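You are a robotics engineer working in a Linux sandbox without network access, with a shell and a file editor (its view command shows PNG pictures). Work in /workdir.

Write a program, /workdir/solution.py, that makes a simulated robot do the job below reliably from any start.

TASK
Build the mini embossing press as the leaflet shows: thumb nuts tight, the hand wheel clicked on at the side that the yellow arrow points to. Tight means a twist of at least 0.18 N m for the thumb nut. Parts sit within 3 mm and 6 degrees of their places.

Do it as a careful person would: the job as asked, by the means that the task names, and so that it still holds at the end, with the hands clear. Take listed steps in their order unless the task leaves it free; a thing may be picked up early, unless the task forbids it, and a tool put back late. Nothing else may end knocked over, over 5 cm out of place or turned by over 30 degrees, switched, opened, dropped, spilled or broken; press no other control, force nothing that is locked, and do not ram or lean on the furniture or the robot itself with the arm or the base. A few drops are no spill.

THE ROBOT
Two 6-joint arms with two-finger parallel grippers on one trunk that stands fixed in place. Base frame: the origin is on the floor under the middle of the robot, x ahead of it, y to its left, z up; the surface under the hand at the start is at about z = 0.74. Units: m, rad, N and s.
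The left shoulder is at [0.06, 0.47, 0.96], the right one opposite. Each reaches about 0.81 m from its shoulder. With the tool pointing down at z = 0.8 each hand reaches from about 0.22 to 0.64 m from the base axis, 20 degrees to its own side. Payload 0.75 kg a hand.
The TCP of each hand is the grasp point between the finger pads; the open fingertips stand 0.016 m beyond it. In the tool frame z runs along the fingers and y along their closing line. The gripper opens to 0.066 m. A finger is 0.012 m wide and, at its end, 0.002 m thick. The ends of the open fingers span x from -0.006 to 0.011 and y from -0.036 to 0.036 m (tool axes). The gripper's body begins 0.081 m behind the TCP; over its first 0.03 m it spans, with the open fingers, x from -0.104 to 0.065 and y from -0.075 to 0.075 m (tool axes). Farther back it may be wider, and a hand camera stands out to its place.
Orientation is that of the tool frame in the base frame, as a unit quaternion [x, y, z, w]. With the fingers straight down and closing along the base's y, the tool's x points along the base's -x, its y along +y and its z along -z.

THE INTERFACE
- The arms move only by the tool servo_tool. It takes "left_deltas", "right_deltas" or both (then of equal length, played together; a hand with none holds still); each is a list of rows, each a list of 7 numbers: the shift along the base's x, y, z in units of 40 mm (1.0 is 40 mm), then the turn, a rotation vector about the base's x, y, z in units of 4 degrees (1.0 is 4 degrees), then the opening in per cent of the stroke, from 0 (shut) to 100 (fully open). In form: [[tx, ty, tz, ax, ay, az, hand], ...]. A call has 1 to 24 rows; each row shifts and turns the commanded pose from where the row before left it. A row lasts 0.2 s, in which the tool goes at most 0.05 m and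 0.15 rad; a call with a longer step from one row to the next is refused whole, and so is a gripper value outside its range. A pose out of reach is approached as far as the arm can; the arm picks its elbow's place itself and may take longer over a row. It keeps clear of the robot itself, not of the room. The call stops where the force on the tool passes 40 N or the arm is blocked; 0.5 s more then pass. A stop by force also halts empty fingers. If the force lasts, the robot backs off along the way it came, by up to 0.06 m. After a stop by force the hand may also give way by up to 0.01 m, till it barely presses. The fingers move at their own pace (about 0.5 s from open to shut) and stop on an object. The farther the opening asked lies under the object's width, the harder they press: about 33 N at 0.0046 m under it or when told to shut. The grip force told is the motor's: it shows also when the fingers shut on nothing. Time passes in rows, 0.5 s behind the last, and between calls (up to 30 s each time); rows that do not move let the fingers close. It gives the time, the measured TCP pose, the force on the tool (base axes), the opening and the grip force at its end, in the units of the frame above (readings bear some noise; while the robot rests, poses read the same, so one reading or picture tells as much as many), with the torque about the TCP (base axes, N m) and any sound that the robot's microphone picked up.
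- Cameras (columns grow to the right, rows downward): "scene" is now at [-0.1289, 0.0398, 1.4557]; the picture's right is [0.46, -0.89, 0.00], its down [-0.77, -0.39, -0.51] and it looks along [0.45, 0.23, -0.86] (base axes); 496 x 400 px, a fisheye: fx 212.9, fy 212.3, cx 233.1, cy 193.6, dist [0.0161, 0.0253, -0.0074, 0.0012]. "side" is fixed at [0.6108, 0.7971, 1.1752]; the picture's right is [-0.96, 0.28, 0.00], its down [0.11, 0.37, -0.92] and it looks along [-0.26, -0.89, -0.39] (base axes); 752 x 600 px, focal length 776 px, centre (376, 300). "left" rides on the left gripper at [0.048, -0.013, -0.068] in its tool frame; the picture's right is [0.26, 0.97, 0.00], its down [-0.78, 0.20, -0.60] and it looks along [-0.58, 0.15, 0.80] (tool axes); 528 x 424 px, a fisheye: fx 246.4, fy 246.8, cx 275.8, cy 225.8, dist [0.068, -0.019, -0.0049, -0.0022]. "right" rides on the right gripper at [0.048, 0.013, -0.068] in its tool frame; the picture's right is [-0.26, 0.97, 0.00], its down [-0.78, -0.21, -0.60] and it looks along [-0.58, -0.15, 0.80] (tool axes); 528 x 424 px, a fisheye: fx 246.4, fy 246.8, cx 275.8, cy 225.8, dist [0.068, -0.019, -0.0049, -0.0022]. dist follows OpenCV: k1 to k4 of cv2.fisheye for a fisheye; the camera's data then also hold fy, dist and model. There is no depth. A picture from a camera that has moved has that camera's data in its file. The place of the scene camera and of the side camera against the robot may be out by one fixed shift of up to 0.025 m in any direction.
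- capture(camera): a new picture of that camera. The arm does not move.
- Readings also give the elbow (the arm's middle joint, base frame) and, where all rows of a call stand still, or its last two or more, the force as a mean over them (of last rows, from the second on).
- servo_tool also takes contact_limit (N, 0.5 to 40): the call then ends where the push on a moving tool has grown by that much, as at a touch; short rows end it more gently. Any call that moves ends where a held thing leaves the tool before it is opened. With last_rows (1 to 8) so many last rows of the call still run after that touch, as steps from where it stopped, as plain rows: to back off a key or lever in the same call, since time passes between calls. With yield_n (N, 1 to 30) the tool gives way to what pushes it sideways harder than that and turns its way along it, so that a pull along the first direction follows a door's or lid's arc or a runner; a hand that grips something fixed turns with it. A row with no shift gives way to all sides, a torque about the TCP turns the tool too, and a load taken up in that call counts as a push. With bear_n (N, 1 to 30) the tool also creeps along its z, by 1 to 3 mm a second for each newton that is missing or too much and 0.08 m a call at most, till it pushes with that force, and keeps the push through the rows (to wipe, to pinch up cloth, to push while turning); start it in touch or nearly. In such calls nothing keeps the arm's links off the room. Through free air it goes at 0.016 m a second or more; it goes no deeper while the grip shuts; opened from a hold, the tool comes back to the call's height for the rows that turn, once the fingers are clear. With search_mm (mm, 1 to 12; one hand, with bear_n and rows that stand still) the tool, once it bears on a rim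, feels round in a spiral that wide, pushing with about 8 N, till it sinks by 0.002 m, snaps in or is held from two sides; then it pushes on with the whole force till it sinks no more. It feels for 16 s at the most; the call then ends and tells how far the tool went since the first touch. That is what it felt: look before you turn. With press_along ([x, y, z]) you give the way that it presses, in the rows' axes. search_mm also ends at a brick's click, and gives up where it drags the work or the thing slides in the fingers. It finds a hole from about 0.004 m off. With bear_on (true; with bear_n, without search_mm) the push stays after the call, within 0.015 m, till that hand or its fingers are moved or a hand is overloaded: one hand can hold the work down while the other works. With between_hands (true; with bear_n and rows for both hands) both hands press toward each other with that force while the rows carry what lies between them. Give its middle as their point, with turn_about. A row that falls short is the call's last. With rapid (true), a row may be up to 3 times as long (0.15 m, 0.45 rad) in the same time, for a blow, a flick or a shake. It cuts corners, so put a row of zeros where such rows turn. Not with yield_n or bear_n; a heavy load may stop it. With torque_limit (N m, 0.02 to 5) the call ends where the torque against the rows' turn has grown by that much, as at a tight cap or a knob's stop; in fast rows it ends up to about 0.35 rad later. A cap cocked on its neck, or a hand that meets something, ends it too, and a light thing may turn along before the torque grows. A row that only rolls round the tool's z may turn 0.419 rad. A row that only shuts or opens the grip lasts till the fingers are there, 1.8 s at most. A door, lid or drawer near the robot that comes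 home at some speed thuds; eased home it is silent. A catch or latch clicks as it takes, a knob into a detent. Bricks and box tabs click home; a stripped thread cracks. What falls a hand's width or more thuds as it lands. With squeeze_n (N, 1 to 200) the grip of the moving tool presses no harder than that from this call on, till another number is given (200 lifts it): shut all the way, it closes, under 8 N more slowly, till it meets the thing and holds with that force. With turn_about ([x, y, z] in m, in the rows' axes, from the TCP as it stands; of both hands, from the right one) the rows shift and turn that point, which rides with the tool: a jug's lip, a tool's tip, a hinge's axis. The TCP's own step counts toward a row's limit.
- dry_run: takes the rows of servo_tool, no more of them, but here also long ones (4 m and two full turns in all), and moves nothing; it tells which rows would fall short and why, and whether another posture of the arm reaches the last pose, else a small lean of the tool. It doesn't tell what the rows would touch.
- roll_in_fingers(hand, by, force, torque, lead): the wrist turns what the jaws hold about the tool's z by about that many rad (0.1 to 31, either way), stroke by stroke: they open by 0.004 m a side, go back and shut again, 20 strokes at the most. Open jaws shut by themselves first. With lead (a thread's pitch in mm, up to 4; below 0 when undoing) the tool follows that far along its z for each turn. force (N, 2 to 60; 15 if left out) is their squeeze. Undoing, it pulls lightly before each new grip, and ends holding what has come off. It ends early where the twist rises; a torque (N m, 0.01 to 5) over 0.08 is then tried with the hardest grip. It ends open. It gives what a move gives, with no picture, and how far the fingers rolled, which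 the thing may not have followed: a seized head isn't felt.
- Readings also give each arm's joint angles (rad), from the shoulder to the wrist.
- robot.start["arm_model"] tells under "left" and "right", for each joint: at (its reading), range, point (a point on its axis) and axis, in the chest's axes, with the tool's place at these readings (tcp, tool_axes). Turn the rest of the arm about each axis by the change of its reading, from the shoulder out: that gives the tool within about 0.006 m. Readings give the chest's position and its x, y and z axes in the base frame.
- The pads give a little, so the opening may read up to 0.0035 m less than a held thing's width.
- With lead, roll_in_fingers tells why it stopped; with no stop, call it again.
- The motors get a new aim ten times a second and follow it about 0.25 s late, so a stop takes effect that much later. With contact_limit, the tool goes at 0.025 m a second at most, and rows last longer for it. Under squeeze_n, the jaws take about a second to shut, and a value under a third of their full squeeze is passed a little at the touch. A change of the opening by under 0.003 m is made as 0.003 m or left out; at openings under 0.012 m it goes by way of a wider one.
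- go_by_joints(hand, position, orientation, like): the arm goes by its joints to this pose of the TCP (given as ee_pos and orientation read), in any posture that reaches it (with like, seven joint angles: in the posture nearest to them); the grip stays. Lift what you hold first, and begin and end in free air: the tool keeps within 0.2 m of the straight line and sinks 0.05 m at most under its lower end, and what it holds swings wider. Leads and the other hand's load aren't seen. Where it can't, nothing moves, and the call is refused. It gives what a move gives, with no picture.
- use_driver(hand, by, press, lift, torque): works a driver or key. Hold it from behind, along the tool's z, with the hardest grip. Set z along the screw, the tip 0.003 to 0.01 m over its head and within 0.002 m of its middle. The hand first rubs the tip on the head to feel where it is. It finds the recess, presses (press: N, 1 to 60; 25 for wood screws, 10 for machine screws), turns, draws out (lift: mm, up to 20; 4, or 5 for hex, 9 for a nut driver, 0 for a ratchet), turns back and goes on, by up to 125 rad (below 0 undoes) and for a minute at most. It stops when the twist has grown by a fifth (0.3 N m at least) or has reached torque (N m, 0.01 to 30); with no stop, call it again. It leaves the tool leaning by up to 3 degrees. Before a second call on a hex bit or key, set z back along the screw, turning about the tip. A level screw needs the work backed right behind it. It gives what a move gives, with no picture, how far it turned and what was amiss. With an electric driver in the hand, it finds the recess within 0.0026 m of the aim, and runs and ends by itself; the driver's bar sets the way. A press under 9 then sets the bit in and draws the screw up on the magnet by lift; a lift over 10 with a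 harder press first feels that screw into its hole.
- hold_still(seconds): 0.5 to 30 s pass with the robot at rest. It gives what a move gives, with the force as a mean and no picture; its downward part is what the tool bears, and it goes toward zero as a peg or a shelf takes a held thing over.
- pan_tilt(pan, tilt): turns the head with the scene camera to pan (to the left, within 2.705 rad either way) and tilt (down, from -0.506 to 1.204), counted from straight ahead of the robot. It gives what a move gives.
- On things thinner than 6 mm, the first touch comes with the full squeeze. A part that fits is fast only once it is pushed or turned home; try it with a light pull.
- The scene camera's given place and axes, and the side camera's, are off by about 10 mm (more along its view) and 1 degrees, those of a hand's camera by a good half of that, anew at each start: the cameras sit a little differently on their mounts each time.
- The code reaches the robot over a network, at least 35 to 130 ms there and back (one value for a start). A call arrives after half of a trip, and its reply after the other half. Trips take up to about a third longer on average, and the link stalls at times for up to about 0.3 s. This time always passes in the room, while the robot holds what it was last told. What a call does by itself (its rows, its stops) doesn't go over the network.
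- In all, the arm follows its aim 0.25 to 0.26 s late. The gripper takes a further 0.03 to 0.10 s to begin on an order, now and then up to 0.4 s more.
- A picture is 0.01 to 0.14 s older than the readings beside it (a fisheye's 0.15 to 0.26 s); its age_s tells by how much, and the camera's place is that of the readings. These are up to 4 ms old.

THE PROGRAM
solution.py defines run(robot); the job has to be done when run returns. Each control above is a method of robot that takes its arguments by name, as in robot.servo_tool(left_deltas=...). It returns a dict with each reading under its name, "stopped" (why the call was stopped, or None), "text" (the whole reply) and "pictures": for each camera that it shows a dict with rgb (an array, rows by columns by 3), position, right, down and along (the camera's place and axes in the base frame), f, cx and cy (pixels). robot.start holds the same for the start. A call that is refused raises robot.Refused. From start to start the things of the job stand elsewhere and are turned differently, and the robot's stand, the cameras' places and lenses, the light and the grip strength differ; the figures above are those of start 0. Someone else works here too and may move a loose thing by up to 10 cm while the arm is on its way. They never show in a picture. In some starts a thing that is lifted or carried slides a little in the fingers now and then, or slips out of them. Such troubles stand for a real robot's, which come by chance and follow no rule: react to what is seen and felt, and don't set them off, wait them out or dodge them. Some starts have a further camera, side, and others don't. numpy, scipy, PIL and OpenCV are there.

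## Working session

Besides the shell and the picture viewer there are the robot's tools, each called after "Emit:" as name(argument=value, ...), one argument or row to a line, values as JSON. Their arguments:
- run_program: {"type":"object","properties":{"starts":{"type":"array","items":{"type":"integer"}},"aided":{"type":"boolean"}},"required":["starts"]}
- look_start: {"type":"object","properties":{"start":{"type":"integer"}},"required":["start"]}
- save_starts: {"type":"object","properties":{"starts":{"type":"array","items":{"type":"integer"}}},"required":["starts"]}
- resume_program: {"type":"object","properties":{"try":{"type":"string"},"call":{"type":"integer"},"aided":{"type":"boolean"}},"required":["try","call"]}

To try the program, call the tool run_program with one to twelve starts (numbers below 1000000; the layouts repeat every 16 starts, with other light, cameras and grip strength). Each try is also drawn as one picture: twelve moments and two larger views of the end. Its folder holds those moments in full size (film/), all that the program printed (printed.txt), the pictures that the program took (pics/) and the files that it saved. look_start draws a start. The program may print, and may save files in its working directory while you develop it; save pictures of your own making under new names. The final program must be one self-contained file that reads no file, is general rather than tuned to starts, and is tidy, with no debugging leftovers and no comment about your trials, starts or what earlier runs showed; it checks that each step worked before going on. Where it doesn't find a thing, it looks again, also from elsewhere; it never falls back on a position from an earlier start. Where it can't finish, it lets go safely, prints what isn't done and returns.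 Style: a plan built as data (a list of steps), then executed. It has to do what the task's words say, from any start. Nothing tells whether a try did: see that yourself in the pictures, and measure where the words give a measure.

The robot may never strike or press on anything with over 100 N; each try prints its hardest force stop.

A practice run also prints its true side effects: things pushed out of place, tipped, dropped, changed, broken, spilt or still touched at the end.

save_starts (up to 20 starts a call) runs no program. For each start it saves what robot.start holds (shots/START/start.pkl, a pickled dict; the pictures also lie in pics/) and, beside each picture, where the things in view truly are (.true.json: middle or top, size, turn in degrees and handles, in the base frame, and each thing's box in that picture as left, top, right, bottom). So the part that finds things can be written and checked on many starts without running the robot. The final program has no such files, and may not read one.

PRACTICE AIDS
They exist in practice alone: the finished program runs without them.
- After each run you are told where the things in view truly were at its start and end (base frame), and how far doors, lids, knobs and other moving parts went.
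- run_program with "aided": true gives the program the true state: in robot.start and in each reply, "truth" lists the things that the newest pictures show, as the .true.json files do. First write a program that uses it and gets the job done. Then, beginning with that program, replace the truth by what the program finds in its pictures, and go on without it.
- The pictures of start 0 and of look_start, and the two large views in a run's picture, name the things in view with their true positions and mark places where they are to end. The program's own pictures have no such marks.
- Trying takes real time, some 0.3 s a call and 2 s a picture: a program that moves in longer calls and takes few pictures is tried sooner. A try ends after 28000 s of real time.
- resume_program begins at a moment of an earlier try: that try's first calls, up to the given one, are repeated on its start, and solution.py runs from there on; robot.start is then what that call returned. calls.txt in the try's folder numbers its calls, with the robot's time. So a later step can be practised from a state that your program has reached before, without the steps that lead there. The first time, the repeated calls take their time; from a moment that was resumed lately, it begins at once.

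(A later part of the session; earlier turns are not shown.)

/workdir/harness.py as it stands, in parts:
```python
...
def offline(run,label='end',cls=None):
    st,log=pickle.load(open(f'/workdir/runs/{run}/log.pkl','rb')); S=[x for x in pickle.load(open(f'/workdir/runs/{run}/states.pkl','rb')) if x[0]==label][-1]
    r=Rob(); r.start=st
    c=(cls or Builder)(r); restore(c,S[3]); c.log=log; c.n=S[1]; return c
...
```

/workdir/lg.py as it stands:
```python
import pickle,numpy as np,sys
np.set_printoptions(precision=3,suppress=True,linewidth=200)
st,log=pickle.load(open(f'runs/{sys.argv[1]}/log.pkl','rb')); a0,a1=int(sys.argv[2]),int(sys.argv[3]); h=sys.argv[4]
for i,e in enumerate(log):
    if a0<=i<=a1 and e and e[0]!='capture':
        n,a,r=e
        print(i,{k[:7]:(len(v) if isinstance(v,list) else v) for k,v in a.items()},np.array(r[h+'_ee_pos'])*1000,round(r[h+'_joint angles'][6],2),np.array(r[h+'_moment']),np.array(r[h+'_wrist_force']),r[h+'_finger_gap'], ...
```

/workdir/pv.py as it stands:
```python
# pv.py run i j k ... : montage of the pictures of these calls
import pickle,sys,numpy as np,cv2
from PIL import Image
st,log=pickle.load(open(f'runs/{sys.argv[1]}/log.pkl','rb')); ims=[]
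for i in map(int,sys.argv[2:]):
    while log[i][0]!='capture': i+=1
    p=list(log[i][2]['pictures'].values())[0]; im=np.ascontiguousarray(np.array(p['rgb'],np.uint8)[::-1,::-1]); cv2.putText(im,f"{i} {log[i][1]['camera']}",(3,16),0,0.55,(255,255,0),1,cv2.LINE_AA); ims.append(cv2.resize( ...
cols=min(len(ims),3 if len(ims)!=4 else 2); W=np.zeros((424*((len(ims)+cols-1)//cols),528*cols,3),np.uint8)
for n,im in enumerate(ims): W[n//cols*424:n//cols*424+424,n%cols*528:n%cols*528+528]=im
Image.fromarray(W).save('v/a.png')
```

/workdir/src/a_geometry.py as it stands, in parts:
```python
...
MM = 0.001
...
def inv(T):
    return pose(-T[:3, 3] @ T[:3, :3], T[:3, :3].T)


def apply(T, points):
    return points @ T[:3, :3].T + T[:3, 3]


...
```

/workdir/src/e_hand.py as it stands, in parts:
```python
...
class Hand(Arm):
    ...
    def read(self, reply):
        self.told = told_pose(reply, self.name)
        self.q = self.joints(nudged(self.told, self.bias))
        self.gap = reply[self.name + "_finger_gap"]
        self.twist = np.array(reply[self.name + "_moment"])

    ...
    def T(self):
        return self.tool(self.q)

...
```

```bash
cd /workdir; python lg.py 021_start37 815 823 left; python lg.py 021_start37 869 873 left;  python lg.py 021_start37 1226 1230 left; python lg.py 021_start39 1365 1369 left; python lg.py 021_start40 1365 1369 right; python lg.py 021_start36 959 964 right
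```

```text
815 {'left_de': 6} [457.   58.1 882.8] 2.61 [0.04 0.06 0.03] [-0.8  1.  -3.6] 0.0373 0.1 1816.6
816 {'left_de': 2, 'squeeze': 14} [457.5  56.6 883.3] 2.61 [-0.17 -0.19 -0.03] [-5.7  5.4 -2.8] 0.0238 12.5 1818.4
817 {'left_de': 4} [457.9  55.2 880.1] 2.6 [ 0.14  0.17 -0.08] [ 10.4 -11.3   9.2] 0.0229 12.2 1820.5
818 {'left_de': 24, 'rapid': True, 'torque_': 0.1} [449.3  57.  877.4] 1.24 [ 0.22  0.27 -0.07] [-0.4  1.1  0. ] 0.0216 12.8 1823.2
819 {'left_de': 3} [446.   55.2 878.4] 1.25 [-0.21 -0.21  0.03] [-1.   1.6  0.9] 0.0166 27.1 1825.4
820 {'left_de': 8} [423.3  66.9 881.8] 1.11 [ 0.07 -0.06 -0.06] [-8.2  8.5 -0.8] 0.0185 0.1 1827.7
821 {'left_de': 19} [609.6 251.7 938.2] 0.36 [ 0.07  0.16 -0.03] [ 1.5 -0.5  4.3] 0.0185 0.2 1832.5
823 {'left_de': 11} [440.7 258.3 927.6] -0.02 [-0.06 -0.16  0.02] [ 8.6 -4.3 -1.4] 0.0185 0.0 1836.0
869 {'left_de': 4} [439.3  62.8 879.4] 2.61 [0.   0.07 0.03] [ 5.  -5.9  7.7] 0.023 12.1 1943.0
870 {'left_de': 24, 'rapid': True, 'torque_': 0.1} [428.1  63.4 875.6] 1.26 [ 0.09  0.1  -0.02] [-3.5  3.9  0. ] 0.0194 5.9 1945.6
871 {'left_de': 3} [427.8  63.2 876.1] 1.27 [-0.11 -0.12 -0.01] [-0.5  0.7  1.4] 0.0191 1.5 1946.8
872 {'left_de': 3} [427.9  62.9 878.1] 1.27 [ 0.05  0.13 -0.01] [ 5.8 -5.4 -2.7] 0.0187 0.2 1948.2
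873 {'left_de': 2, 'squeeze': 200} [428.   62.8 878.5] 1.27 [ 0.11  0.15 -0.01] [ 4.6 -5.  -3.2] 0.0307 0.0 1949.4
1226 {'left_de': 3, 'rapid': True} [390.7  63.5 876.1] 1.62 [-0.02 -0.11  0.08] [-4.4  1.   8.5] 0.02 7.0 2700.1
1227 {'left_de': 3, 'rapid': True} [390.2  63.5 875.6] 1.58 [0.28 0.17 0.09] [-1.2 -3.2  9.6] 0.0196 4.7 2701.5
1228 {'left_de': 3, 'rapid': True} [396.6  69.4 874.1] 1.53 [-0.09 -0.04  0.  ] [ 0.6 -0.4  1.9] 0.0242 18.9 2703.5
1229 {'left_de': 3} [396.5  69.4 874.2] 1.53 [-0.1  -0.22  0.01] [ 3.6 -4.4 -9.1] 0.0241 32.0 2704.9
1230 {'left_de': 2, 'squeeze': 200} [397.   69.1 877. ] 1.53 [ 0.04  0.18 -0.01] [ 6.8 -6.6 -2.3] 0.0361 0.1 2706.1
1365 {'left_de': 3, 'rapid': True} [352.4  61.9 864.1] -0.63 [ 0.35 -0.01  0.23] [-8.4 13.4 10.5] 0.0197 4.6 2460.6
1366 {'left_de': 3, 'rapid': True} [352.7  62.  864. ] -0.65 [0.34 0.13 0.24] [-4.1 10.9 13. ] 0.0195 4.8 2461.8
1367 {'left_de': 3, 'rapid': True} [353.2  64.7 864.4] -0.71 [-0.23 -0.09 -0.04] [ 0.3 -0.4  5.2] 0.0154 21.0 2463.6
1368 {'right_d': 3} [354.2  64.2 864.3] -0.71 [ 0.17  0.13 -0.08] [ 1.5 -1.8  2.6] 0.0189 0.7 2464.9
1369 {'right_d': 2, 'squeeze': 200} [354.2  64.2 864.3] -0.71 [ 0.2   0.07 -0.06] [ 1.3 -2.   1.8] 0.0189 0.1 2466.1
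1365 {'right_d': 3, 'rapid': True} [ 388.5 -170.6  866.2] -0.89 [ 0.12 -0.11  0.16] [ -7.3 -11.1   3.6] 0.0197 4.6 2316.4
1366 {'right_d': 3, 'rapid': True} [ 388.3 -170.8  866.2] -0.87 [ 0.1  -0.1   0.16] [ -7.5 -10.9   3.6] 0.0195 4.5 2317.6
1367 {'right_d': 3, 'rapid': True} [ 388.  -169.2  865.4] -0.84 [0.01 0.02 0.03] [0.3 0.7 2.4] 0.0209 6.8 2319.5
1368 {'right_d': 3} [ 388.  -170.   865.6] -0.84 [ 0.07 -0.24  0.09] [ 0.   0.  -7.5] 0.0202 4.5 2320.7
1369 {'right_d': 2, 'squeeze': 200} [ 388.5 -170.4  865.8] -0.84 [-0.1   0.19 -0.05] [ 3.7  3.6 -3. ] 0.033 0.1 2321.9
959 {'right_d': 6} [437.3 -54.9 883.1] -2.6 [ 0.44 -0.2   0.04] [ -3.4 -14.1  30.2] 0.036 0.0 1878.3
960 {'right_d': 2, 'squeeze': 200} [435.5 -50.2 883.5] -2.61 [ 0.44 -0.24  0.08] [ 0.8 -6.5 31.3] 0.0213 7.3 1880.4
961 {'right_d': 4} [435.6 -50.1 883.4] -2.61 [-0.04  0.03  0.11] [ 8.1 -0.9 38.8] 0.0213 6.5 1881.7
962 {'right_d': 3, 'rapid': True} [436.1 -50.4 884.1] -2.61 [0.03 0.07 0.  ] [-0.8 -2.2  1.7] 0.02 2.4 1882.8
963 {'left_de': 3} [436.5 -50.7 884.1] -2.61 [ 0.03  0.04 -0.01] [-1.7 -2.   0.5] 0.0192 0.4 1884.0
964 {'left_de': 2, 'squeeze': 200} [436.6 -50.8 884.1] -2.61 [0.01 0.07 0.03] [-1.  -0.2 -0.3] 0.0192 0.6 1885.1
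```

```bash
cd /workdir; awk '/^MARK 12/,/^MARK 13/' runs/021_start37/notes.txt | cut -c1-150 | grep -v -E "swoop|locate" | sed -n 6,44p; python pv.py 021_start37 750 800 812 864 900 1010
```

```text
   trim [ 2.94  0.28 -3.05] [0.38 0.11 0.09]
   trim [ 2.67 -1.86  3.05] [ 0.05 -0.04 -0.01]
   trim [-0.43  0.75 -0.06] [ 0.47  0.46 -0.14]
  gap 23.8 25.6
  measure 1 0.71 [0.71 0.75] [-0.04 -0.01 -0.01] [0.02 0.   0.  ] [ 0.29 -0.45  0.78]
   trim [-1.53 -0.71  0.81] [-0.27 -0.12 -0.3 ]
  measure 1 0.69 [0.69 0.76] [ 0.02 -0.4   0.54] [-0.46 -0.1   0.  ] [ 0.05 -0.09 -0.3 ]
   dip [0.7  0.07 3.69] [ 0.46 -0.12  0.09]
  pulled [ 0.2  -0.2   0.26]
  measure 1 0.73 [0.73 0.84] [-0.15  0.42  0.81] [-0.07  0.42 -0.  ] [-0.44 -0.28  0.39]
   trim [ 3.41 -4.63  1.97] [ 1.12  1.56 -0.12]
   trim [ 0.99 -0.2  -1.87] [ 2.1   2.25 -0.37]
   trim [ 1.77 -0.64 -0.14] [2.15 2.5  0.06]
  stroke [-0.    0.55  3.27] [-0.97  2.22  5.59] [0.04 0.08 0.04] 24.2 -2.6
  measure 1 0.68 [0.68 0.81] [-0.31  0.48  0.19] [0.02 0.42 0.  ] [-0.42  0.05  0.19]
   trim [-2.86  0.03  1.63] [ 1.03  1.48 -0.19]
   trim [-0.11 -0.27  0.88] [ 0.72  0.71 -0.37]
  stroke [0.08 0.15 2.31] [-1.15  2.33  8.29] [0.21 0.12 0.02] 24.2 -2.61
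  measure 1 0.69 [0.69 0.85] [ 0.05  0.13 -0.04] [ 0.05  0.44 -0.  ] [-0.23  0.14 -0.23]
   trim [-2.28 -0.46 -1.  ] [ 0.43 -0.19 -0.  ]
   trim [ 0.7  -0.16  3.16] [-0.36 -0.66  0.37]
   trim [-0.87  1.32 -3.65] [-0.01 -0.21  0.34]
  stroke [0.24 0.17 1.76] [-0.95  2.24  6.04] [0.09 0.17 0.02] 24.2 -2.59
  measure 1 0.68 [0.68 0.85] [ 0.63 -0.07  0.97] [ 0.11  0.22 -0.  ] [ 0.53 -0.12  0.2 ]
   trim [-0.9  -1.7   1.11] [-1.44 -1.62  0.  ]
   trim [-2.72  2.9  -0.52] [-1.11 -1.23 -0.06]
   trim [ 2.39 -2.26  9.4 ] [-2.19 -2.42  0.15]
  stroke [0.31 0.1  1.68] [-1.79  2.33  6.43] [-0.25 -0.09  0.07] 24.2 -2.59
  measure 1 0.7 [0.7  0.84] [ 0.46  0.03 -0.22] [-0.07  0.14 -0.  ] [ 0.06 -0.36 -0.24]
   trim [ 3.46 -5.78  4.91] [ 0.8   1.35 -0.33]
   trim [-1.04  1.28 -2.79] [ 2.6   2.71 -0.26]
   trim [ 2.24 -1.82  1.37] [ 1.94  2.06 -0.16]
   STOPPED 819 stopped in row 8 (left hand): the torque grew by the amount asked; the commanded pose is now the measured one
  stroke [0.15 0.21 0.82] [-8.42 -2.6   9.28] [ 0.22  0.27 -0.07] 21.6 1.24
   STOPPED 820 stopped in row 3 (left hand): the held thing left the tool; the commanded pose is now the measured one
TROUBLE stopped in row 3 (left hand): the held thing left the tool; the commanded pose is now the measured one 820 line 2198, in screw_on     self.run
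   STOPPED 821 stopped in row 4 (left hand): the force on the tool passed its limit at 40 N (the readings are from after the stop); the commanded pose
  lacking {'nut': 1}
  lacking {} 13
```

View /workdir/v/a.png

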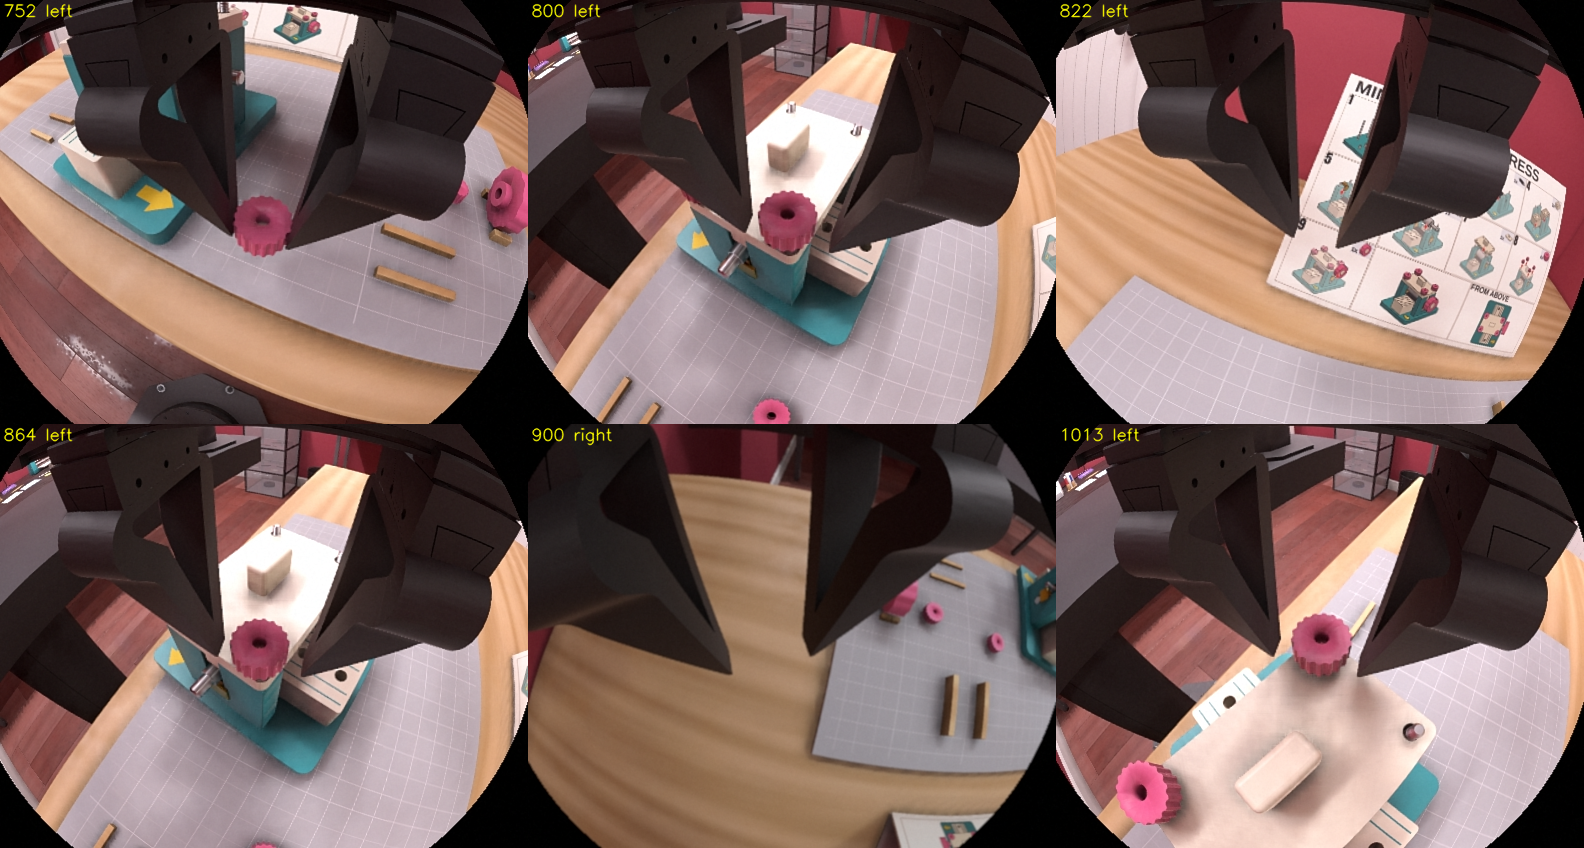

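```bash
cd /workdir; cat > t58.py <<'E'
from dev import *
import re
rows=[]
for s in (34,35,36,37,39,40,42,45):
    c=offline(f'021_start{s}',11); log=c.log
    L=[l for l in open(f'runs/021_start{s}/notes.txt') if l.startswith('  stroke')]
    I=[i for i,e in enumerate(log) if e[1].get('squeeze_n')==14]
    if len(I)!=len(L): print(s,len(I),len(L)); continue
    for i,l in zip(I,L):
        v=np.array(re.findall(r'-?\d+\.?\d*',l),float)
        h=c.hands['right_deltas' in log[i][1]]
        k=i+2
        while 'torque_limit' in log[k+1][1]: k+=1
        h.read(log[k][2]); p=apply(h.T,v[3:6]*MM); g2=h.gap
        h.read(log[i-1][2] if log[i-1][0]=='servo_tool' else log[i-2][2]); p0=apply(inv(h.T),p)/MM
        h.read(log[i][2]); p1=apply(inv(h.T),p)/MM
        rows.append((s,h.side,*p0,*p1,h.gap/MM,g2/MM,*v[3:6]))
R=np.array(rows); np.set_printoptions(precision=1)
print(len(R),'before close',R[:,2:5].mean(0),R[:,2:5].std(0),'closed',R[:,5:8].mean(0),R[:,5:8].std(0))
print(R[np.argsort(R[:,5])][[*range(12),*range(-4,0)]])
for s in np.unique(R[:,0]):
  for side in (1,-1):
    m=(R[:,0]==s)&(R[:,1]==side)
    if m.any(): print(s,side,m.sum(),R[m,5:8].mean(0),R[m,5:8].std(0),'end',R[m,10:13].mean(0),R[m,10:13].std(0))
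E
OMP_NUM_THREADS=1 python t58.py
```

```text
180 before close [ 0.9  0.1 11.5] [0.7 0.7 1.2] closed [ 0.9  0.2 11.8] [1.1 0.4 1.5]
[[ 35.   -1.   -0.2   0.3   9.9  -2.1   0.7  12.3  24.1  24.1  -2.4   0.5   7.9]
 [ 37.    1.   -0.2   0.3  12.8  -2.1  -0.7  11.5  24.2  24.2  -0.    0.8   7.2]
 [ 37.    1.   -0.1   0.5  11.   -2.   -1.1  10.3  24.2  22.9  -2.5   3.6   0.8]
 [ 37.    1.   -0.2  -0.5  14.9  -1.9  -0.3  15.3  23.8  21.6  -8.4  -2.6   9.3]
 [ 36.    1.   -0.3   0.7  13.8  -1.8   0.6  15.2  24.2  24.2  -0.6   0.8   8.9]
 [ 35.   -1.   -0.4  -0.1  11.7  -1.6   0.4  11.6  24.4  24.1  -2.5   0.3   9.3]
 [ 37.    1.   -0.2   0.   13.1  -1.4  -0.   15.1  24.2  19.4 -11.1  -1.8   7.6]
 [ 40.   -1.    0.5   1.5  12.1  -1.4   0.3  12.1  24.2  24.2  -0.6   0.3   8.7]
 [ 40.   -1.   -0.4   0.8  13.9  -1.2   0.6  13.8  24.4  24.2  -2.2  -0.4  12. ]
 [ 40.   -1.   -0.1  -0.1  10.5  -1.1   0.2  10.1  24.2  24.4  -1.1   0.    6.8]
 [ 37.    1.    0.6   0.6  12.8  -0.9  -0.5  12.6  24.2  24.2  -4.2  -0.6   1. ]
 [ 36.   -1.   -0.2   0.1  11.5  -0.8   0.2  11.5  24.2  24.2  -0.9   0.5   8. ]
 [ 37.    1.    2.1  -0.3  11.1   3.3  -0.4  11.1  24.8  24.8   1.4   0.9   7.4]
 [ 39.   -1.    1.4   0.4  10.4   3.3   1.4  10.7  24.3  24.3   1.3  -0.2   8.8]
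 [ 39.   -1.    2.1  -0.8   9.8   3.7   1.    9.8  24.3  24.3   2.   -0.1   7.7]
 [ 35.   -1.    3.   -0.1   6.1   3.8   0.3   6.4  24.4  24.1   6.5   0.1   5.7]]
34.0 -1 11 [ 1.2  0.4 11.7] [0.6 0.2 0.7] end [-0.3  0.2  6.6] [1.9 0.4 1.6]
35.0 -1 23 [ 0.9  0.3 12. ] [1.3 0.3 1.8] end [0.3 0.3 9.5] [1.7 0.3 2.2]
36.0 1 14 [ 0.8  0.1 11.8] [1.  0.2 1.8] end [0.2 0.5 9.2] [0.6 0.7 1.4]
36.0 -1 14 [ 1.1  0.3 11.7] [1.  0.2 1.2] end [0.  0.3 9.3] [1.7 0.2 1. ]
37.0 1 27 [ 0.6 -0.3 11.6] [1.4 0.3 1.4] end [-1.   0.7  7.4] [3.  1.5 2.3]
39.0 1 11 [ 0.6  0.1 12.2] [0.9 0.2 1.8] end [-1.   0.3  8.2] [2.  0.4 3.3]
39.0 -1 14 [ 1.4  0.6 12.1] [1.3 0.3 1.9] end [0.2 0.2 9.1] [1.  0.4 1.4]
40.0 -1 18 [ 1.   0.6 11.6] [1.2 0.4 1.4] end [0.3 0.4 9. ] [2.3 0.7 1.8]
42.0 1 15 [ 0.5 -0.  11.4] [0.7 0.1 0.8] end [0.2 0.  8.6] [0.9 0.7 1.7]
42.0 -1 14 [ 0.9  0.3 12.3] [0.5 0.1 1.5] end [0.1 0.2 9.5] [0.6 0.4 2.2]
45.0 -1 19 [ 1.3  0.1 11.4] [0.8 0.3 1.2] end [0.7 0.3 8.8] [1.8 0.4 1.8]
```

```bash
cd /workdir; for x in 34:326 35:456 38:76 39:476 42:685 45:56; do s=${x%:*}; n=${x#*:}; echo == $x; grep -B6 -A7 -E "^TROUBLE.* $n " runs/021_start$s/notes.txt | grep -v trim | cut -c1-120; done
```

```text
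== 34:326
  entered 0 [-0.47  0.05 10.05] [0.03 0.   0.23]
  measure 1 0.87 [0.87 0.93] [-0.3   0.29  0.52] [0.02 0.87 0.27] [0.12 0.46 0.15]
  seated [-0.42 -0.24  0.35] [0.11 0.9  0.16]
MARK 6 322 759.2 cpu 108 18:22
STEP bed (-49, 0, 0) ['left18', 'right48'] 2.25 759 322
  locate bed 0.45 0.04 [0. 0. 0.] [0. 0. 0.] True
TROUBLE the bed is not where it should be 326      self.take(hops[0])     ~~~~~~~~~^^^^^^^^^   File "solution.py", line 
  lacking {'bed': 1}
  lacking {} 14
STEP bed (-49, 0, 0) ['left6', 'right48'] 2.13 854 364
  locate bed 0.9 0.9 [-0.5   0.58  0.46] [ 0.31 -0.16  0.05] False
  locate bed 0.88 0.88 [ 0.1  -0.07 -0.21] [ 0.01 -0.04 -0.09] False
== 35:456
  lacking {}
  lacking {} 14
STEP block (0, 48, 38.2) ['left54'] 3.1 953 450
  locate block 0.45 0.01 [0. 0. 0.] [0. 0. 0.] True
TROUBLE the block is not where it should be 456      self.take(hops[0])     ~~~~~~~~~^^^^^^^^^   File "solution.py", lin
  lacking {'block': 1}
  lacking {} 14
STEP block (0, 48, 38.2) ['left54'] 2.81 1059 490
  locate block 0.81 0.81 [ 0.25 -0.11  0.74] [-1.91 -1.3   0.05] False
  locate block 0.83 0.83 [-0.29  0.07 -0.18] [-0.95 -0.08  0.45] False
== 38:76
  locate nut 0.77 0.77 [-0.04  0.    0.21] [-0.02 -0.1   0.  ] False
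  locate nut 0.92 0.92 [ 0.43  2.12 -0.28] [ 0.25  0.72 -0.  ] False
DRAW [-0.1  -0.02  0.  ] ['nut'] 192 72
  locate nut 0.45 0.02 [0. 0. 0.] [0. 0. 0.] True
TROUBLE the nut is not where it should be 76 ay     self.take(hops[0])     ~~~~~~~~~^^^^^^^^^   File "solution.py", line
  lacking {'nut': 1}
  lacking {} 14
DRAW [-0.1  -0.02  0.  ] ['nut'] 270 109
  locate nut 0.86 0.86 [-0.54  0.93  0.45] [2.87 2.28 0.  ] False
  locate nut 0.84 0.84 [-0.05  0.28  0.17] [-0.59 -0.29 -0.01] False
== 39:476
   stroke [0.89 0.87 0.33] [ 0.09  0.03 -0.28]
  measure 1 0.79 [0.79 0.8 ] [ 0.41  0.6  -0.16] [ 0.26  0.31 -0.34] [0.29 0.54 0.12]
  seated [ 0.43  0.71 -0.29] [-0.22  0.54 -0.58]
MARK 11 471 985.7 cpu 104 18:28
STEP nut (-27, -48, 95.5) ['right1'] 0.48 986 471
  locate nut 0.45 0.02 [0. 0. 0.] [0. 0. 0.] True
TROUBLE the nut is not where it should be 476      self.take(hops[0])     ~~~~~~~~~^^^^^^^^^   File "solution.py", line 
  lacking {'nut': 1}
  lacking {} 14
STEP nut (-27, -48, 95.5) ['right0'] 0.31 1075 508
  locate nut 0.89 0.89 [-0.22  0.06 -0.57] [1.95 0.78 0.02] False
  locate nut 0.88 0.88 [-0.05 -0.03  0.05] [1.48 0.09 0.02] False
== 42:685
  locate nut 0.89 0.89 [-0.14 -1.5   1.34] [ 0.77 -0.23 -0.  ] False
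STEP nut (27, 48, 95.5) ['left0'] 0.22 1479 682
  locate nut 0.45 0.01 [0. 0. 0.] [0. 0. 0.] True
TROUBLE the nut is not where it should be 685      self.take(hops[0])     ~~~~~~~~~^^^^^^^^^   File "solution.py", line 
  lacking {'nut': 1}
  lacking {} 14
STEP nut (27, 48, 95.5) ['right0', 'left0'] 2.08 1573 724
  locate nut 0.91 0.91 [-1.14  0.22 -0.75] [ 0.4   3.15 -0.07] False
  locate nut 0.9 0.9 [0.46 0.05 0.64] [ 0.81  0.3  -0.02] False
== 45:56
MARK 1 52 127.8 cpu 48 18:01
DRAW [-0.1  -0.01  0.  ] ['nut', 'block'] 128 52
  locate nut 0.45 0.03 [0. 0. 0.] [0. 0. 0.] True
TROUBLE the nut is not where it should be 56 ay     self.take(hops[0])     ~~~~~~~~~^^^^^^^^^   File "solution.py", line
  lacking {'nut': 1}
  lacking {} 14
DRAW [-0.1  -0.01  0.  ] ['block', 'nut'] 240 90
  locate block 0.84 0.84 [-0.59 -0.49 -0.69] [2.45 1.09 0.65] False
  locate block 0.84 0.84 [-0.3   0.19 -0.48] [ 0.91  0.41 -0.12] False
```

```bash
cd /workdir; awk '/^MARK 1 /,/^MARK 2 /' runs/021_start38/notes.txt | grep -v trim | cut -c1-120; python - <<'E'
from dev import *
for l in (1,2):
    c=offline('021_start38',l); print([(t.kind,np.round(t.T[:3,3],3).tolist()) for t in c.things if t.kind in('nut','base','board','block','cradles')])
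E
```

```text
MARK 1 47 110.3 cpu 46 18:01
DRAW [-0.1  -0.03  0.  ] ['nut', 'nut'] 110 47
  locate nut 0.89 0.89 [0.32 0.32 0.97] [-0.39  0.19 -0.01] False
  locate nut 0.88 0.88 [-0.14  0.12 -0.08] [ 0.66  0.12 -0.01] False
  gap 24.2 25.6
  locate nut 0.8 0.8 [ 0.11 -0.77  0.55] [-1.57  0.05  0.01] False
  locate nut 0.77 0.77 [-0.04  0.    0.21] [-0.02 -0.1   0.  ] False
  locate nut 0.92 0.92 [ 0.43  2.12 -0.28] [ 0.25  0.72 -0.  ] False
DRAW [-0.1  -0.02  0.  ] ['nut'] 192 72
  locate nut 0.45 0.02 [0. 0. 0.] [0. 0. 0.] True
TROUBLE the nut is not where it should be 76 ay     self.take(hops[0])     ~~~~~~~~~^^^^^^^^^   File "solution.py", line
  lacking {'nut': 1}
  lacking {} 14
DRAW [-0.1  -0.02  0.  ] ['nut'] 270 109
  locate nut 0.86 0.86 [-0.54  0.93  0.45] [2.87 2.28 0.  ] False
  locate nut 0.84 0.84 [-0.05  0.28  0.17] [-0.59 -0.29 -0.01] False
  gap 24.2 25.6
  locate nut 0.81 0.81 [ 0.63 -0.08 -1.42] [-0.23 -0.22  0.  ] False
  locate nut 0.81 0.81 [ 0.26  0.59 -0.89] [-1.15  0.43  0.  ] False
  locate nut 0.77 0.77 [ 1.32 -2.64  0.18] [0.38 0.68 0.01] False
DRAW [-0.1  -0.02  0.  ] ['nut'] 312 130
  locate nut 0.86 0.86 [0.52 0.36 0.05] [ 0.25 -1.76 -0.01] False
  locate nut 0.85 0.85 [-0.3  -0.12 -0.13] [-0.06  0.18 -0.  ] False
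  gap 24.4 25.6
  locate nut 0.8 0.8 [0.92 0.08 0.19] [-0.61 -1.18 -0.02] False
  locate nut 0.81 0.81 [ 0.07 -0.04  0.08] [-1.41  0.46 -0.02] False
  locate nut 0.78 0.78 [ 1.89 -3.51  0.36] [ 0.01 -0.61 -0.  ] False
DRAW [-0.1  -0.02  0.  ] ['nut'] 345 150
  locate nut 0.88 0.88 [0.54 0.13 0.71] [-0.13  1.55 -0.01] False
  locate nut 0.86 0.86 [0.33 0.37 0.18] [ 0.27 -0.62 -0.  ] False
  gap 24.4 25.6
  locate nut 0.82 0.82 [-1.82 -0.76 -2.3 ] [-0.2   0.99 -0.  ] False
  locate nut 0.82 0.82 [-0.15 -0.04 -0.17] [-0.07  0.19  0.  ] False
  locate nut 0.87 0.87 [ 2.69 -0.98  1.46] [ 0.56  1.32 -0.01] False
DRAW [-0.1  -0.02  0.  ] ['nut'] 374 168
  locate nut 0.86 0.86 [-0.44  0.73 -0.96] [-0.71 -1.87 -0.  ] False
  locate nut 0.87 0.87 [-0.04 -0.21 -0.27] [0.34 0.44 0.  ] False
  gap 23.8 25.6
  locate nut 0.82 0.82 [ 1.11 -0.11 -0.49] [-1.45 -2.59 -0.01] False
  locate nut 0.74 0.74 [-0.01  0.13 -0.13] [1.1  0.46 0.02] False
  locate nut 0.81 0.81 [ 0.53 -1.61  1.12] [-0.55 -0.7   0.  ] False
DRAW [-0.1  -0.02  0.  ] ['nut'] 401 186
  locate nut 0.86 0.86 [-0.1  -0.83 -0.43] [ 0.37  0.92 -0.01] False
  locate nut 0.86 0.86 [0.58 0.15 0.51] [ 0.43  0.16 -0.  ] False
  gap 23.8 25.6
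  locate nut 0.78 0.78 [-1.93 -0.03 -0.93] [0.07 0.54 0.  ] False
  locate nut 0.82 0.82 [0.18 0.15 0.3 ] [ 0.01 -0.1  -0.  ] False
  locate nut 0.87 0.87 [-0.86  2.42 -0.55] [-0.69  0.07  0.  ] False
DRAW [-0.1  -0.02  0.  ] ['nut'] 434 207
  locate nut 0.87 0.87 [-0.5   0.63  0.45] [ 0.98  0.31 -0.  ] False
  locate nut 0.88 0.88 [ 0.02 -0.21 -0.14] [-0.56  0.29  0.01] False
  gap 23.8 25.6
  locate nut 0.82 0.82 [-0.44  0.27  0.5 ] [ 0.69  0.05 -0.01] False
  locate nut 0.83 0.83 [0.07 0.03 0.09] [-0.13  0.61  0.  ] False
  locate nut 0.89 0.89 [ 1.19 -1.34  0.22] [0.2 0.2 0. ] False
DRAW [-0.1  -0.02  0.  ] ['nut'] 472 226
  locate nut 0.84 0.84 [-0.44  1.15  1.5 ] [-1.14 -1.04 -0.  ] False
  locate nut 0.87 0.87 [ 0.3  -0.16 -1.24] [-0.19  0.21 -0.01] False
  gap 23.8 25.6
  locate nut 0.82 0.82 [ 1.32 -0.71  0.35] [-0.62 -0.61  0.01] False
  locate nut 0.78 0.78 [-0.04 -0.14 -0.22] [0.55 0.55 0.  ] False
  locate nut 0.84 0.84 [-1.73  0.94  1.1 ] [-0.95 -0.15 -0.01] False
DRAW [-0.1  -0.02  0.  ] ['nut'] 507 249
  locate nut 0.85 0.85 [-0.2   0.21  0.01] [ 0.1  -1.21  0.03] False
  locate nut 0.85 0.85 [ 0.17 -0.4  -0.75] [ 0.33  0.89 -0.01] False
  gap 23.9 25.6
  locate nut 0.81 0.81 [ 0.08  0.77 -0.61] [-0.38 -0.35 -0.  ] False
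  locate nut 0.8 0.8 [-0.04 -0.04  0.05] [0.32 0.21 0.  ] False
  locate nut 0.83 0.83 [-1.05  0.75  1.7 ] [-1.5  -0.93 -0.01] False
MARK 2 266 528.9 cpu 73 18:14
[('board', [0.45, 0.031, 0.749]), ('base', [0.486, 0.032, 0.765]), ('cradles', [0.45, 0.031, 0.749]), ('nut', [0.46, -0.083, 0.757]), ('nut', [0.406, -0.133, 0.757]), ('nut', [0.314, 0.011, 0.757]), ('nut', [0.297, 0.121, 0.756]), ('block', [0.467, 0.325, 0.76]), ('block', [0.627, 0.045, 0.753])]
[('board', [0.45, 0.031, 0.749]), ('base', [0.485, 0.032, 0.766]), ('cradles', [0.45, 0.031, 0.749]), ('nut', [0.314, -0.099, 0.757]), ('nut', [0.406, -0.133, 0.757]), ('nut', [0.297, 0.121, 0.757]), ('block', [0.467, 0.325, 0.761]), ('block', [0.627, 0.045, 0.751]), ('nut', [0.335, 0.108, 0.758])]
```

View /workdir/runs/021_start38/film.png

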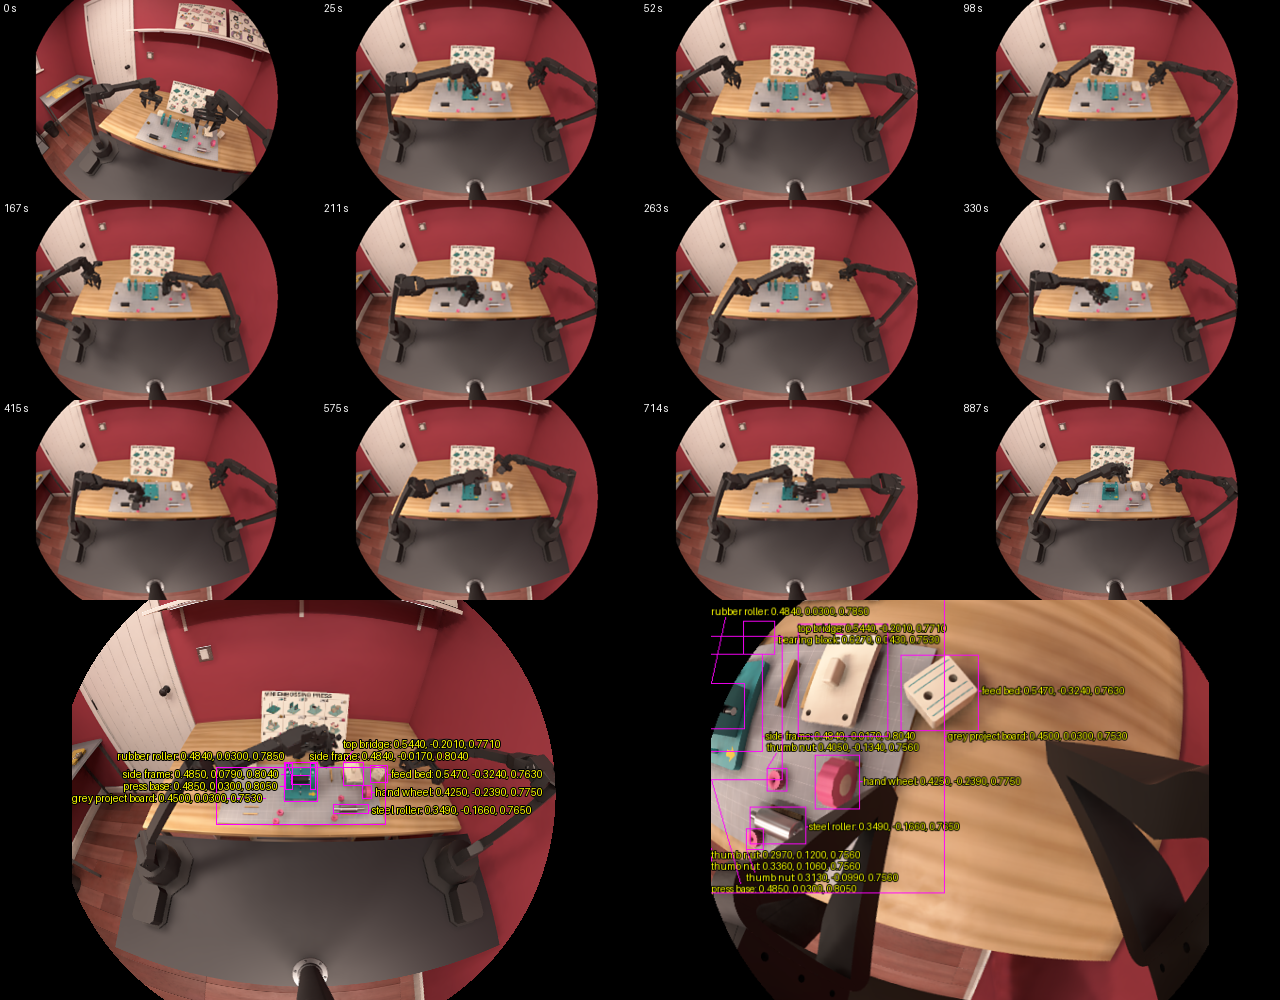

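```bash
cd /workdir; for s in 34 40 45 39; do echo == $s; awk '/^MARK 7 /,/^MARK 11 /' runs/021_start$s/notes.txt | grep -E "STEP|stroke|seated|MARK 1[01]" | cut -c1-110; done; grep -n -A16 "def block_shape" src/b_shapes.py; grep -n -A14 "def roller_shape" src/b_shapes.py;  grep -n -A22 "def frame_shape" src/b_shapes.py
```

```text
== 34
STEP block (0, -48, 38.2) ['left12', 'right1'] 2.04 966 418
STEP block (0, -48, 38.2) ['right1'] 1.08 1021 439
   stroke [-0.04 -0.79  8.01] [ 0.51 -0.63  0.43]
  seated [-0.31 -0.12  0.36] [-0.37 -0.69 -0.07]
STEP block (0, 48, 38.2) ['left42'] 1.6 1101 479
   stroke [-1.1   2.03  5.36] [-0.61 -0.03 -0.84]
  seated [-0.78  0.95  1.81] [ 0.05 -0.02 -0.26]
STEP steel (0, 0, 56.4) ['right1'] 0.02 1183 518
   stroke [-0.54 -1.61  1.57] [ 0.49 -0.78  0.3 ]
   stroke [0.65 1.21 1.47] [-0.55 -0.04  0.25]
   stroke [0.6  1.13 1.53] [-0.08 -0.53  0.27]
  seated [0.38 0.99 1.21] [ 1.92 -0.18  0.12]
MARK 10 556 1262.4 cpu 143 18:34
STEP bridge (0, 0, 78) ['right0'] 0.57 1262 556
   stroke [0.58 0.21 0.78] [ 0.29 -0.16  0.43]
  seated [0.85 0.01 1.08] [0.8  1.2  0.48]
MARK 11 591 1337.7 cpu 147 18:36
== 40
STEP block (0, -48, 38.2) ['right1'] 0.95 576 268
   stroke [-1.07 -0.44  9.56] [ 0.36 -0.73  0.28]
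  seated [-0.21 -0.43  2.09] [ 2.24 -0.18 -0.38]
STEP block (0, 48, 38.2) ['left42', 'right6'] 2.61 646 307
STEP block (0, 48, 38.2) ['right0'] 0.9 685 328
   stroke [0.66 1.31 7.98] [-0.31  0.21 -0.17]
  seated [ 0.23  0.39 -0.  ] [ 0.15 -0.11  0.84]
STEP steel (0, 0, 56.4) ['right6'] 0.04 758 366
   stroke [-0.25 -2.02  1.89] [ 0.58 -0.51  0.21]
   stroke [1.06 1.26 1.51] [-0.55  0.32  0.13]
   stroke [0.21 0.9  1.85] [ 0.25 -0.35  0.05]
  seated [0.6  0.71 1.2 ] [-1.34 -0.08  0.03]
MARK 10 402 818.4 cpu 80 18:23
STEP bridge (0, 0, 78) ['right0'] 0.43 818 402
   stroke [0.07 0.18 1.69] [ 0.15 -0.03 -0.11]
  seated [-0.2   0.04  0.83] [-0.7   0.62 -0.  ]
MARK 11 441 893.1 cpu 83 18:25
== 45
STEP block (0, -48, 38.2) ['right0'] 0.88 806 387
   stroke [-0.71 -1.09  8.19] [ 0.15 -0.48  0.14]
  seated [-0.87  0.28  0.17] [ 1.28 -0.55  1.14]
STEP block (0, 48, 38.2) ['left18'] 1.12 875 425
   stroke [-0.48  0.66  7.61] [-0.69 -0.66 -0.88]
  seated [ 0.44  0.69 -0.59] [-0.15 -0.68  0.09]
STEP steel (0, 0, 56.4) ['right0'] 0.02 954 465
   stroke [-0.5  -1.52  1.95] [ 0.66 -0.29  0.11]
   stroke [0.54 1.98 1.1 ] [-0.74  0.55  0.12]
   stroke [0.53 1.79 1.25] [ 0.02 -0.   -0.13]
  seated [0.08 0.48 1.  ] [ 2.21  0.02 -0.16]
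MARK 10 498 1006.4 cpu 96 18:27
STEP bridge (0, 0, 78) ['right6'] 0.66 1006 498
STEP bridge (0, 0, 78) ['right6'] 0.66 1092 539
   stroke [0.61 0.31 1.15] [ 0.05 -0.19  0.11]
  seated [ 0.09 -0.4   0.63] [ 1.29 -0.09 -0.1 ]
MARK 11 574 1152.2 cpu 103 18:31
== 39
STEP block (0, -48, 38.2) ['left18'] 1.16 713 329
   stroke [ 0.   -1.31  8.05] [0.6  0.34 0.29]
  seated [ 0.19  0.07 -0.  ] [-0.2   1.26 -0.22]
STEP block (0, 48, 38.2) ['left54'] 2.8 783 366
   stroke [0.33 0.34 8.82] [-0.28 -0.18 -0.67]
  seated [-0.32  0.29  0.64] [-0.14 -0.55  0.46]
STEP steel (0, 0, 56.4) ['right11'] 0.06 865 403
   stroke [-0.71 -1.17  1.26] [ 0.55 -0.68  0.52]
   stroke [ 0.12  1.94 -0.33] [-1.26  0.28  0.02]
   stroke [-0.04  1.68 -0.35] [-0.15 -0.38  0.14]
  seated [-0.6   1.1  -0.31] [ 0.    0.03 -0.08]
MARK 10 438 923.9 cpu 101 18:26
STEP bridge (0, 0, 78) ['right66'] 1.19 924 438
   stroke [0.89 0.87 0.33] [ 0.09  0.03 -0.28]
  seated [ 0.43  0.71 -0.29] [-0.22  0.54 -0.58]
MARK 11 471 985.7 cpu 104 18:28
91:def block_shape():
92-    s = Shape("brass", 1.8)
93-    s.box((-5.85, -9.55, -12.25), (5.85, 9.55, 12.25), 0.6)
94-    s.box((-10.3, 9.55, -8.2), (10.3, 11.96, 8.2), 0.6)
95-    s.box((-10.3, -11.96, -8.2), (10.3, -9.55, 8.2), 0.6)
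96-    return s.done()
97-
98-
99-def bed_shape():
100-    s = Shape("cream", 3)
101-    s.box((-29, -26, 0), (29, 26, 35.7), 2)
102-    for side in SIDES:
103-        s.circle((side * 16, 0, 35.7), Z, 4.5, kind=MARK)
104-        s.circle((side * 16, 0, 0), -Z, 4.5, kind=MARK)
105-    return s.done()
106-
107-
108:def roller_shape(colour, shafts, spigot=None):
109-    s = Shape(colour, axle=Y)
110-    s.rod(-Y * 33.7, Y * 33.7, 16, 0.7)
111-    for side, end in zip((-Y, Y), shafts):
112-        s.rod(side * 33.7, side * 38, 8.5, 0.3, (False, True), "steel")
113-        s.rod(side * 38, side * end, 5.92, 0.4, (False, True), "steel")
114-    if spigot:
115-        s.rod(-Y * shafts[0], -Y * spigot, 4.35, 0.5, (False, True))
116-    return s.done()
117-
118-
119-def bridge_shape():
120-    s = Shape("cream", 3)
121-    s.prism(rounded(37.2, 58.3, 5.4), 2, 0, 10, 1.2)
122-    s.block((-37.2, -58.3, 0), (37.2, 58.3, 10))
78:def frame_shape():
79-    s = Shape("teal", 3)
80-    x, y, z, slot, floor = 36.9, 9.1, 78, 6.44, 14
81-    s.prism([(0, -x), (z, -x), (z, -slot), (floor, -slot), (floor, slot), (z, slot), (z, x), (0, x)], 1, -y, y, 1)
82-    s.block((-x, -y, 0), (-slot, y, z))
83-    s.block((slot, -y, 0), (x, y, z))
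84-    s.block((-slot, -y, 0), (slot, y, floor))
85-    for side in SIDES:
86-        s.circle((side * 27, 0, z), Z, 3.65, kind=MARK)
87-        s.circle((side * 27, 0, 0), -Z, 3.65, kind=MARK)
88-    return s.done()
89-
90-
91-def block_shape():
92-    s = Shape("brass", 1.8)
93-    s.box((-5.85, -9.55, -12.25), (5.85, 9.55, 12.25), 0.6)
94-    s.box((-10.3, 9.55, -8.2), (10.3, 11.96, 8.2), 0.6)
95-    s.box((-10.3, -11.96, -8.2), (10.3, -9.55, 8.2), 0.6)
96-    return s.done()
97-
98-
99-def bed_shape():
100-    s = Shape("cream", 3)
```

```bash
cd /workdir; sed -n 1,125p src/c_vision.py
```

```text
# ---------------------------------------------------------------- pictures

USUAL_GREY = np.array([175.0, 158, 155])
GRAZING = 0.12


def tones(rgb, grey):
    logs = np.log((rgb / grey * 170 + 8) / 178)
    return np.stack([logs[..., 0] - logs[..., 1], logs[..., 2] - logs[..., 1], logs.mean(-1)], -1)


def told_camera(picture):
    axes = np.array([picture["right"], picture["down"], picture["along"]]).T
    return pose(picture["position"], Rotation.from_matrix(axes).as_matrix())


class View:
    """One picture with the camera's lens, and its pose T as far as it is known."""

    size = 6

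    def __init__(self, picture, arm=None):
        self.image = picture["rgb"].astype(np.float32)
        self.smooth = cv2.GaussianBlur(self.image, (0, 0), 0.8)
        self.focal = np.array([picture["f"], picture.get("fy", picture["f"])])
        self.centre = np.array([picture["cx"], picture["cy"]])
        self.dist = picture.get("dist") if picture.get("model") == "fisheye" else None
        lit = cv2.morphologyEx((self.smooth.max(2) > 9).astype(np.uint8), cv2.MORPH_OPEN, np.ones((5, 5)))
        disc = cv2.fillConvexPoly(np.zeros_like(lit), cv2.convexHull(cv2.findNonZero(lit)), 1)
        self.valid = cv2.erode(disc, np.ones((9, 9)), borderValue=0) > 0
        self.T, self.arm, self.hiders = told_camera(picture), arm, []
        self.info = sigmas(0.2 * MM, 0.05 * DEG)
        if arm:
            self.q = arm.joints(self.T @ inv(arm.mount))
            self.T = arm.camera(self.q)
        self.sort_colours(arm.grey if arm else USUAL_GREY)

    def sort_colours(self, grey):
        """Work out how likely each pixel is to show each colour of the palette."""
        seen, odds = tones(self.smooth, grey.astype(np.float32)), []
        for mean, spread, (a, b, c) in PALETTE.values():
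            root = np.linalg.cholesky(np.array([[1, a, b], [a, 1, c], [b, c, 1]]) * np.outer(spread, spread))
            off = cv2.transform(seen, np.linalg.solve(root, np.c_[np.eye(3), np.negative(mean)]))
            odds.append((1 + dot(off, off) / 8) ** -5.5 / np.float32(np.linalg.det(root)))
        self.odds = np.stack([(255 * p).astype(np.uint8) for p in odds / sum(odds)], -1)

    def tie(self):
        """How far the view is from where its arm's readings put it."""
        return between(self.arm.camera(self.q), self.T), [(self, np.eye(6)), (self.arm, -self.arm.sway(self.q))]

    def move(self, step):
        self.T = nudged(self.T, step)

    def bent(self, theta):
        if self.dist is None:
            return np.tan(theta)
        k, t2 = self.dist, theta * theta
        return theta * (1 + t2 * (k[0] + t2 * (k[1] + t2 * (k[2] + t2 * k[3]))))

    def pixels(self, local):
        off = np.hypot(local[..., 0], local[..., 1]) + 1e-12
        theta = np.arctan2(off, local[..., 2])
        bent = np.where(theta < 1.35, self.bent(np.minimum(theta, 1.35)), 10)
        return local[..., :2] * (bent / off)[..., None] * self.focal + self.centre

    def project(self, points):
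        return self.pixels((points - self.T[:3, 3]) @ self.T[:3, :3])

    def rays(self, pixels):
        """Unit rays through the pixels, in the camera's axes."""
        flat = (pixels - self.centre) / self.focal
        off = np.linalg.norm(flat, axis=-1) + 1e-12
        table = np.linspace(0, 1.35, 600)
        theta = np.interp(off, self.bent(table), table)
        return np.concatenate([flat * (np.sin(theta) / off)[..., None], np.cos(theta)[..., None]], -1)

    def cell(self, pixels):
        """Row and column of the nearest pixel in the picture."""
        u = np.clip(pixels, 0, np.array(self.valid.shape[::-1]) - 1).round().astype(int)
        return u[..., 1], u[..., 0]

    def sees(self, points, others=()):
        """Which of the points are in the picture, with nothing in front of them."""
        seen = self.valid[self.cell(self.project(points))]
        hiders = self.hiders + [other.solids(0.3 * MM) for other in others]
        if hiders:
            seen[seen] = Solids.joined(hiders).hit(self.T[:3, 3], points[seen]) > 1
        return seen

    def sample(self, pixels):
        u = pixels.astype(np.float32)
        return cv2.remap(self.image, u[..., 0], u[..., 1], cv2.INTER_LINEAR, borderMode=cv2.BORDER_REPLICATE)

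    def chance(self, pixels, paint):
        """How likely the pixels are to show those colours."""
        return self.odds[(*self.cell(pixels), paint)] / 255


class Body:
    """A shape at a pose T. In a fit it is tied to `prior` as strongly as `info` says, and takes its riders along."""

    size = 6

    def __init__(self, kind, T, info=None):
        self.kind, self.shape, self.T, self.prior, self.info = kind, SHAPES[kind], T, T, info
        self.carrier, self.riders = None, []

    def loosen(self, shift, turn):
        self.prior, self.info = self.T, sigmas(shift, turn)
        return self

    def tie(self):
        return between(self.prior, self.T), [(self, np.eye(6))]

    def put(self, T):
        for rider in self.riders:
            rider.T = T @ inv(self.T) @ rider.T
        self.T = T

    def move(self, step):
        axle = self.T[:3, :3] @ self.shape.axle
        self.put(nudged(self.T, step - np.r_[0 * Z, axle * (axle @ step[3:])]))

    def ride(self, carrier):
        if self.carrier:
```

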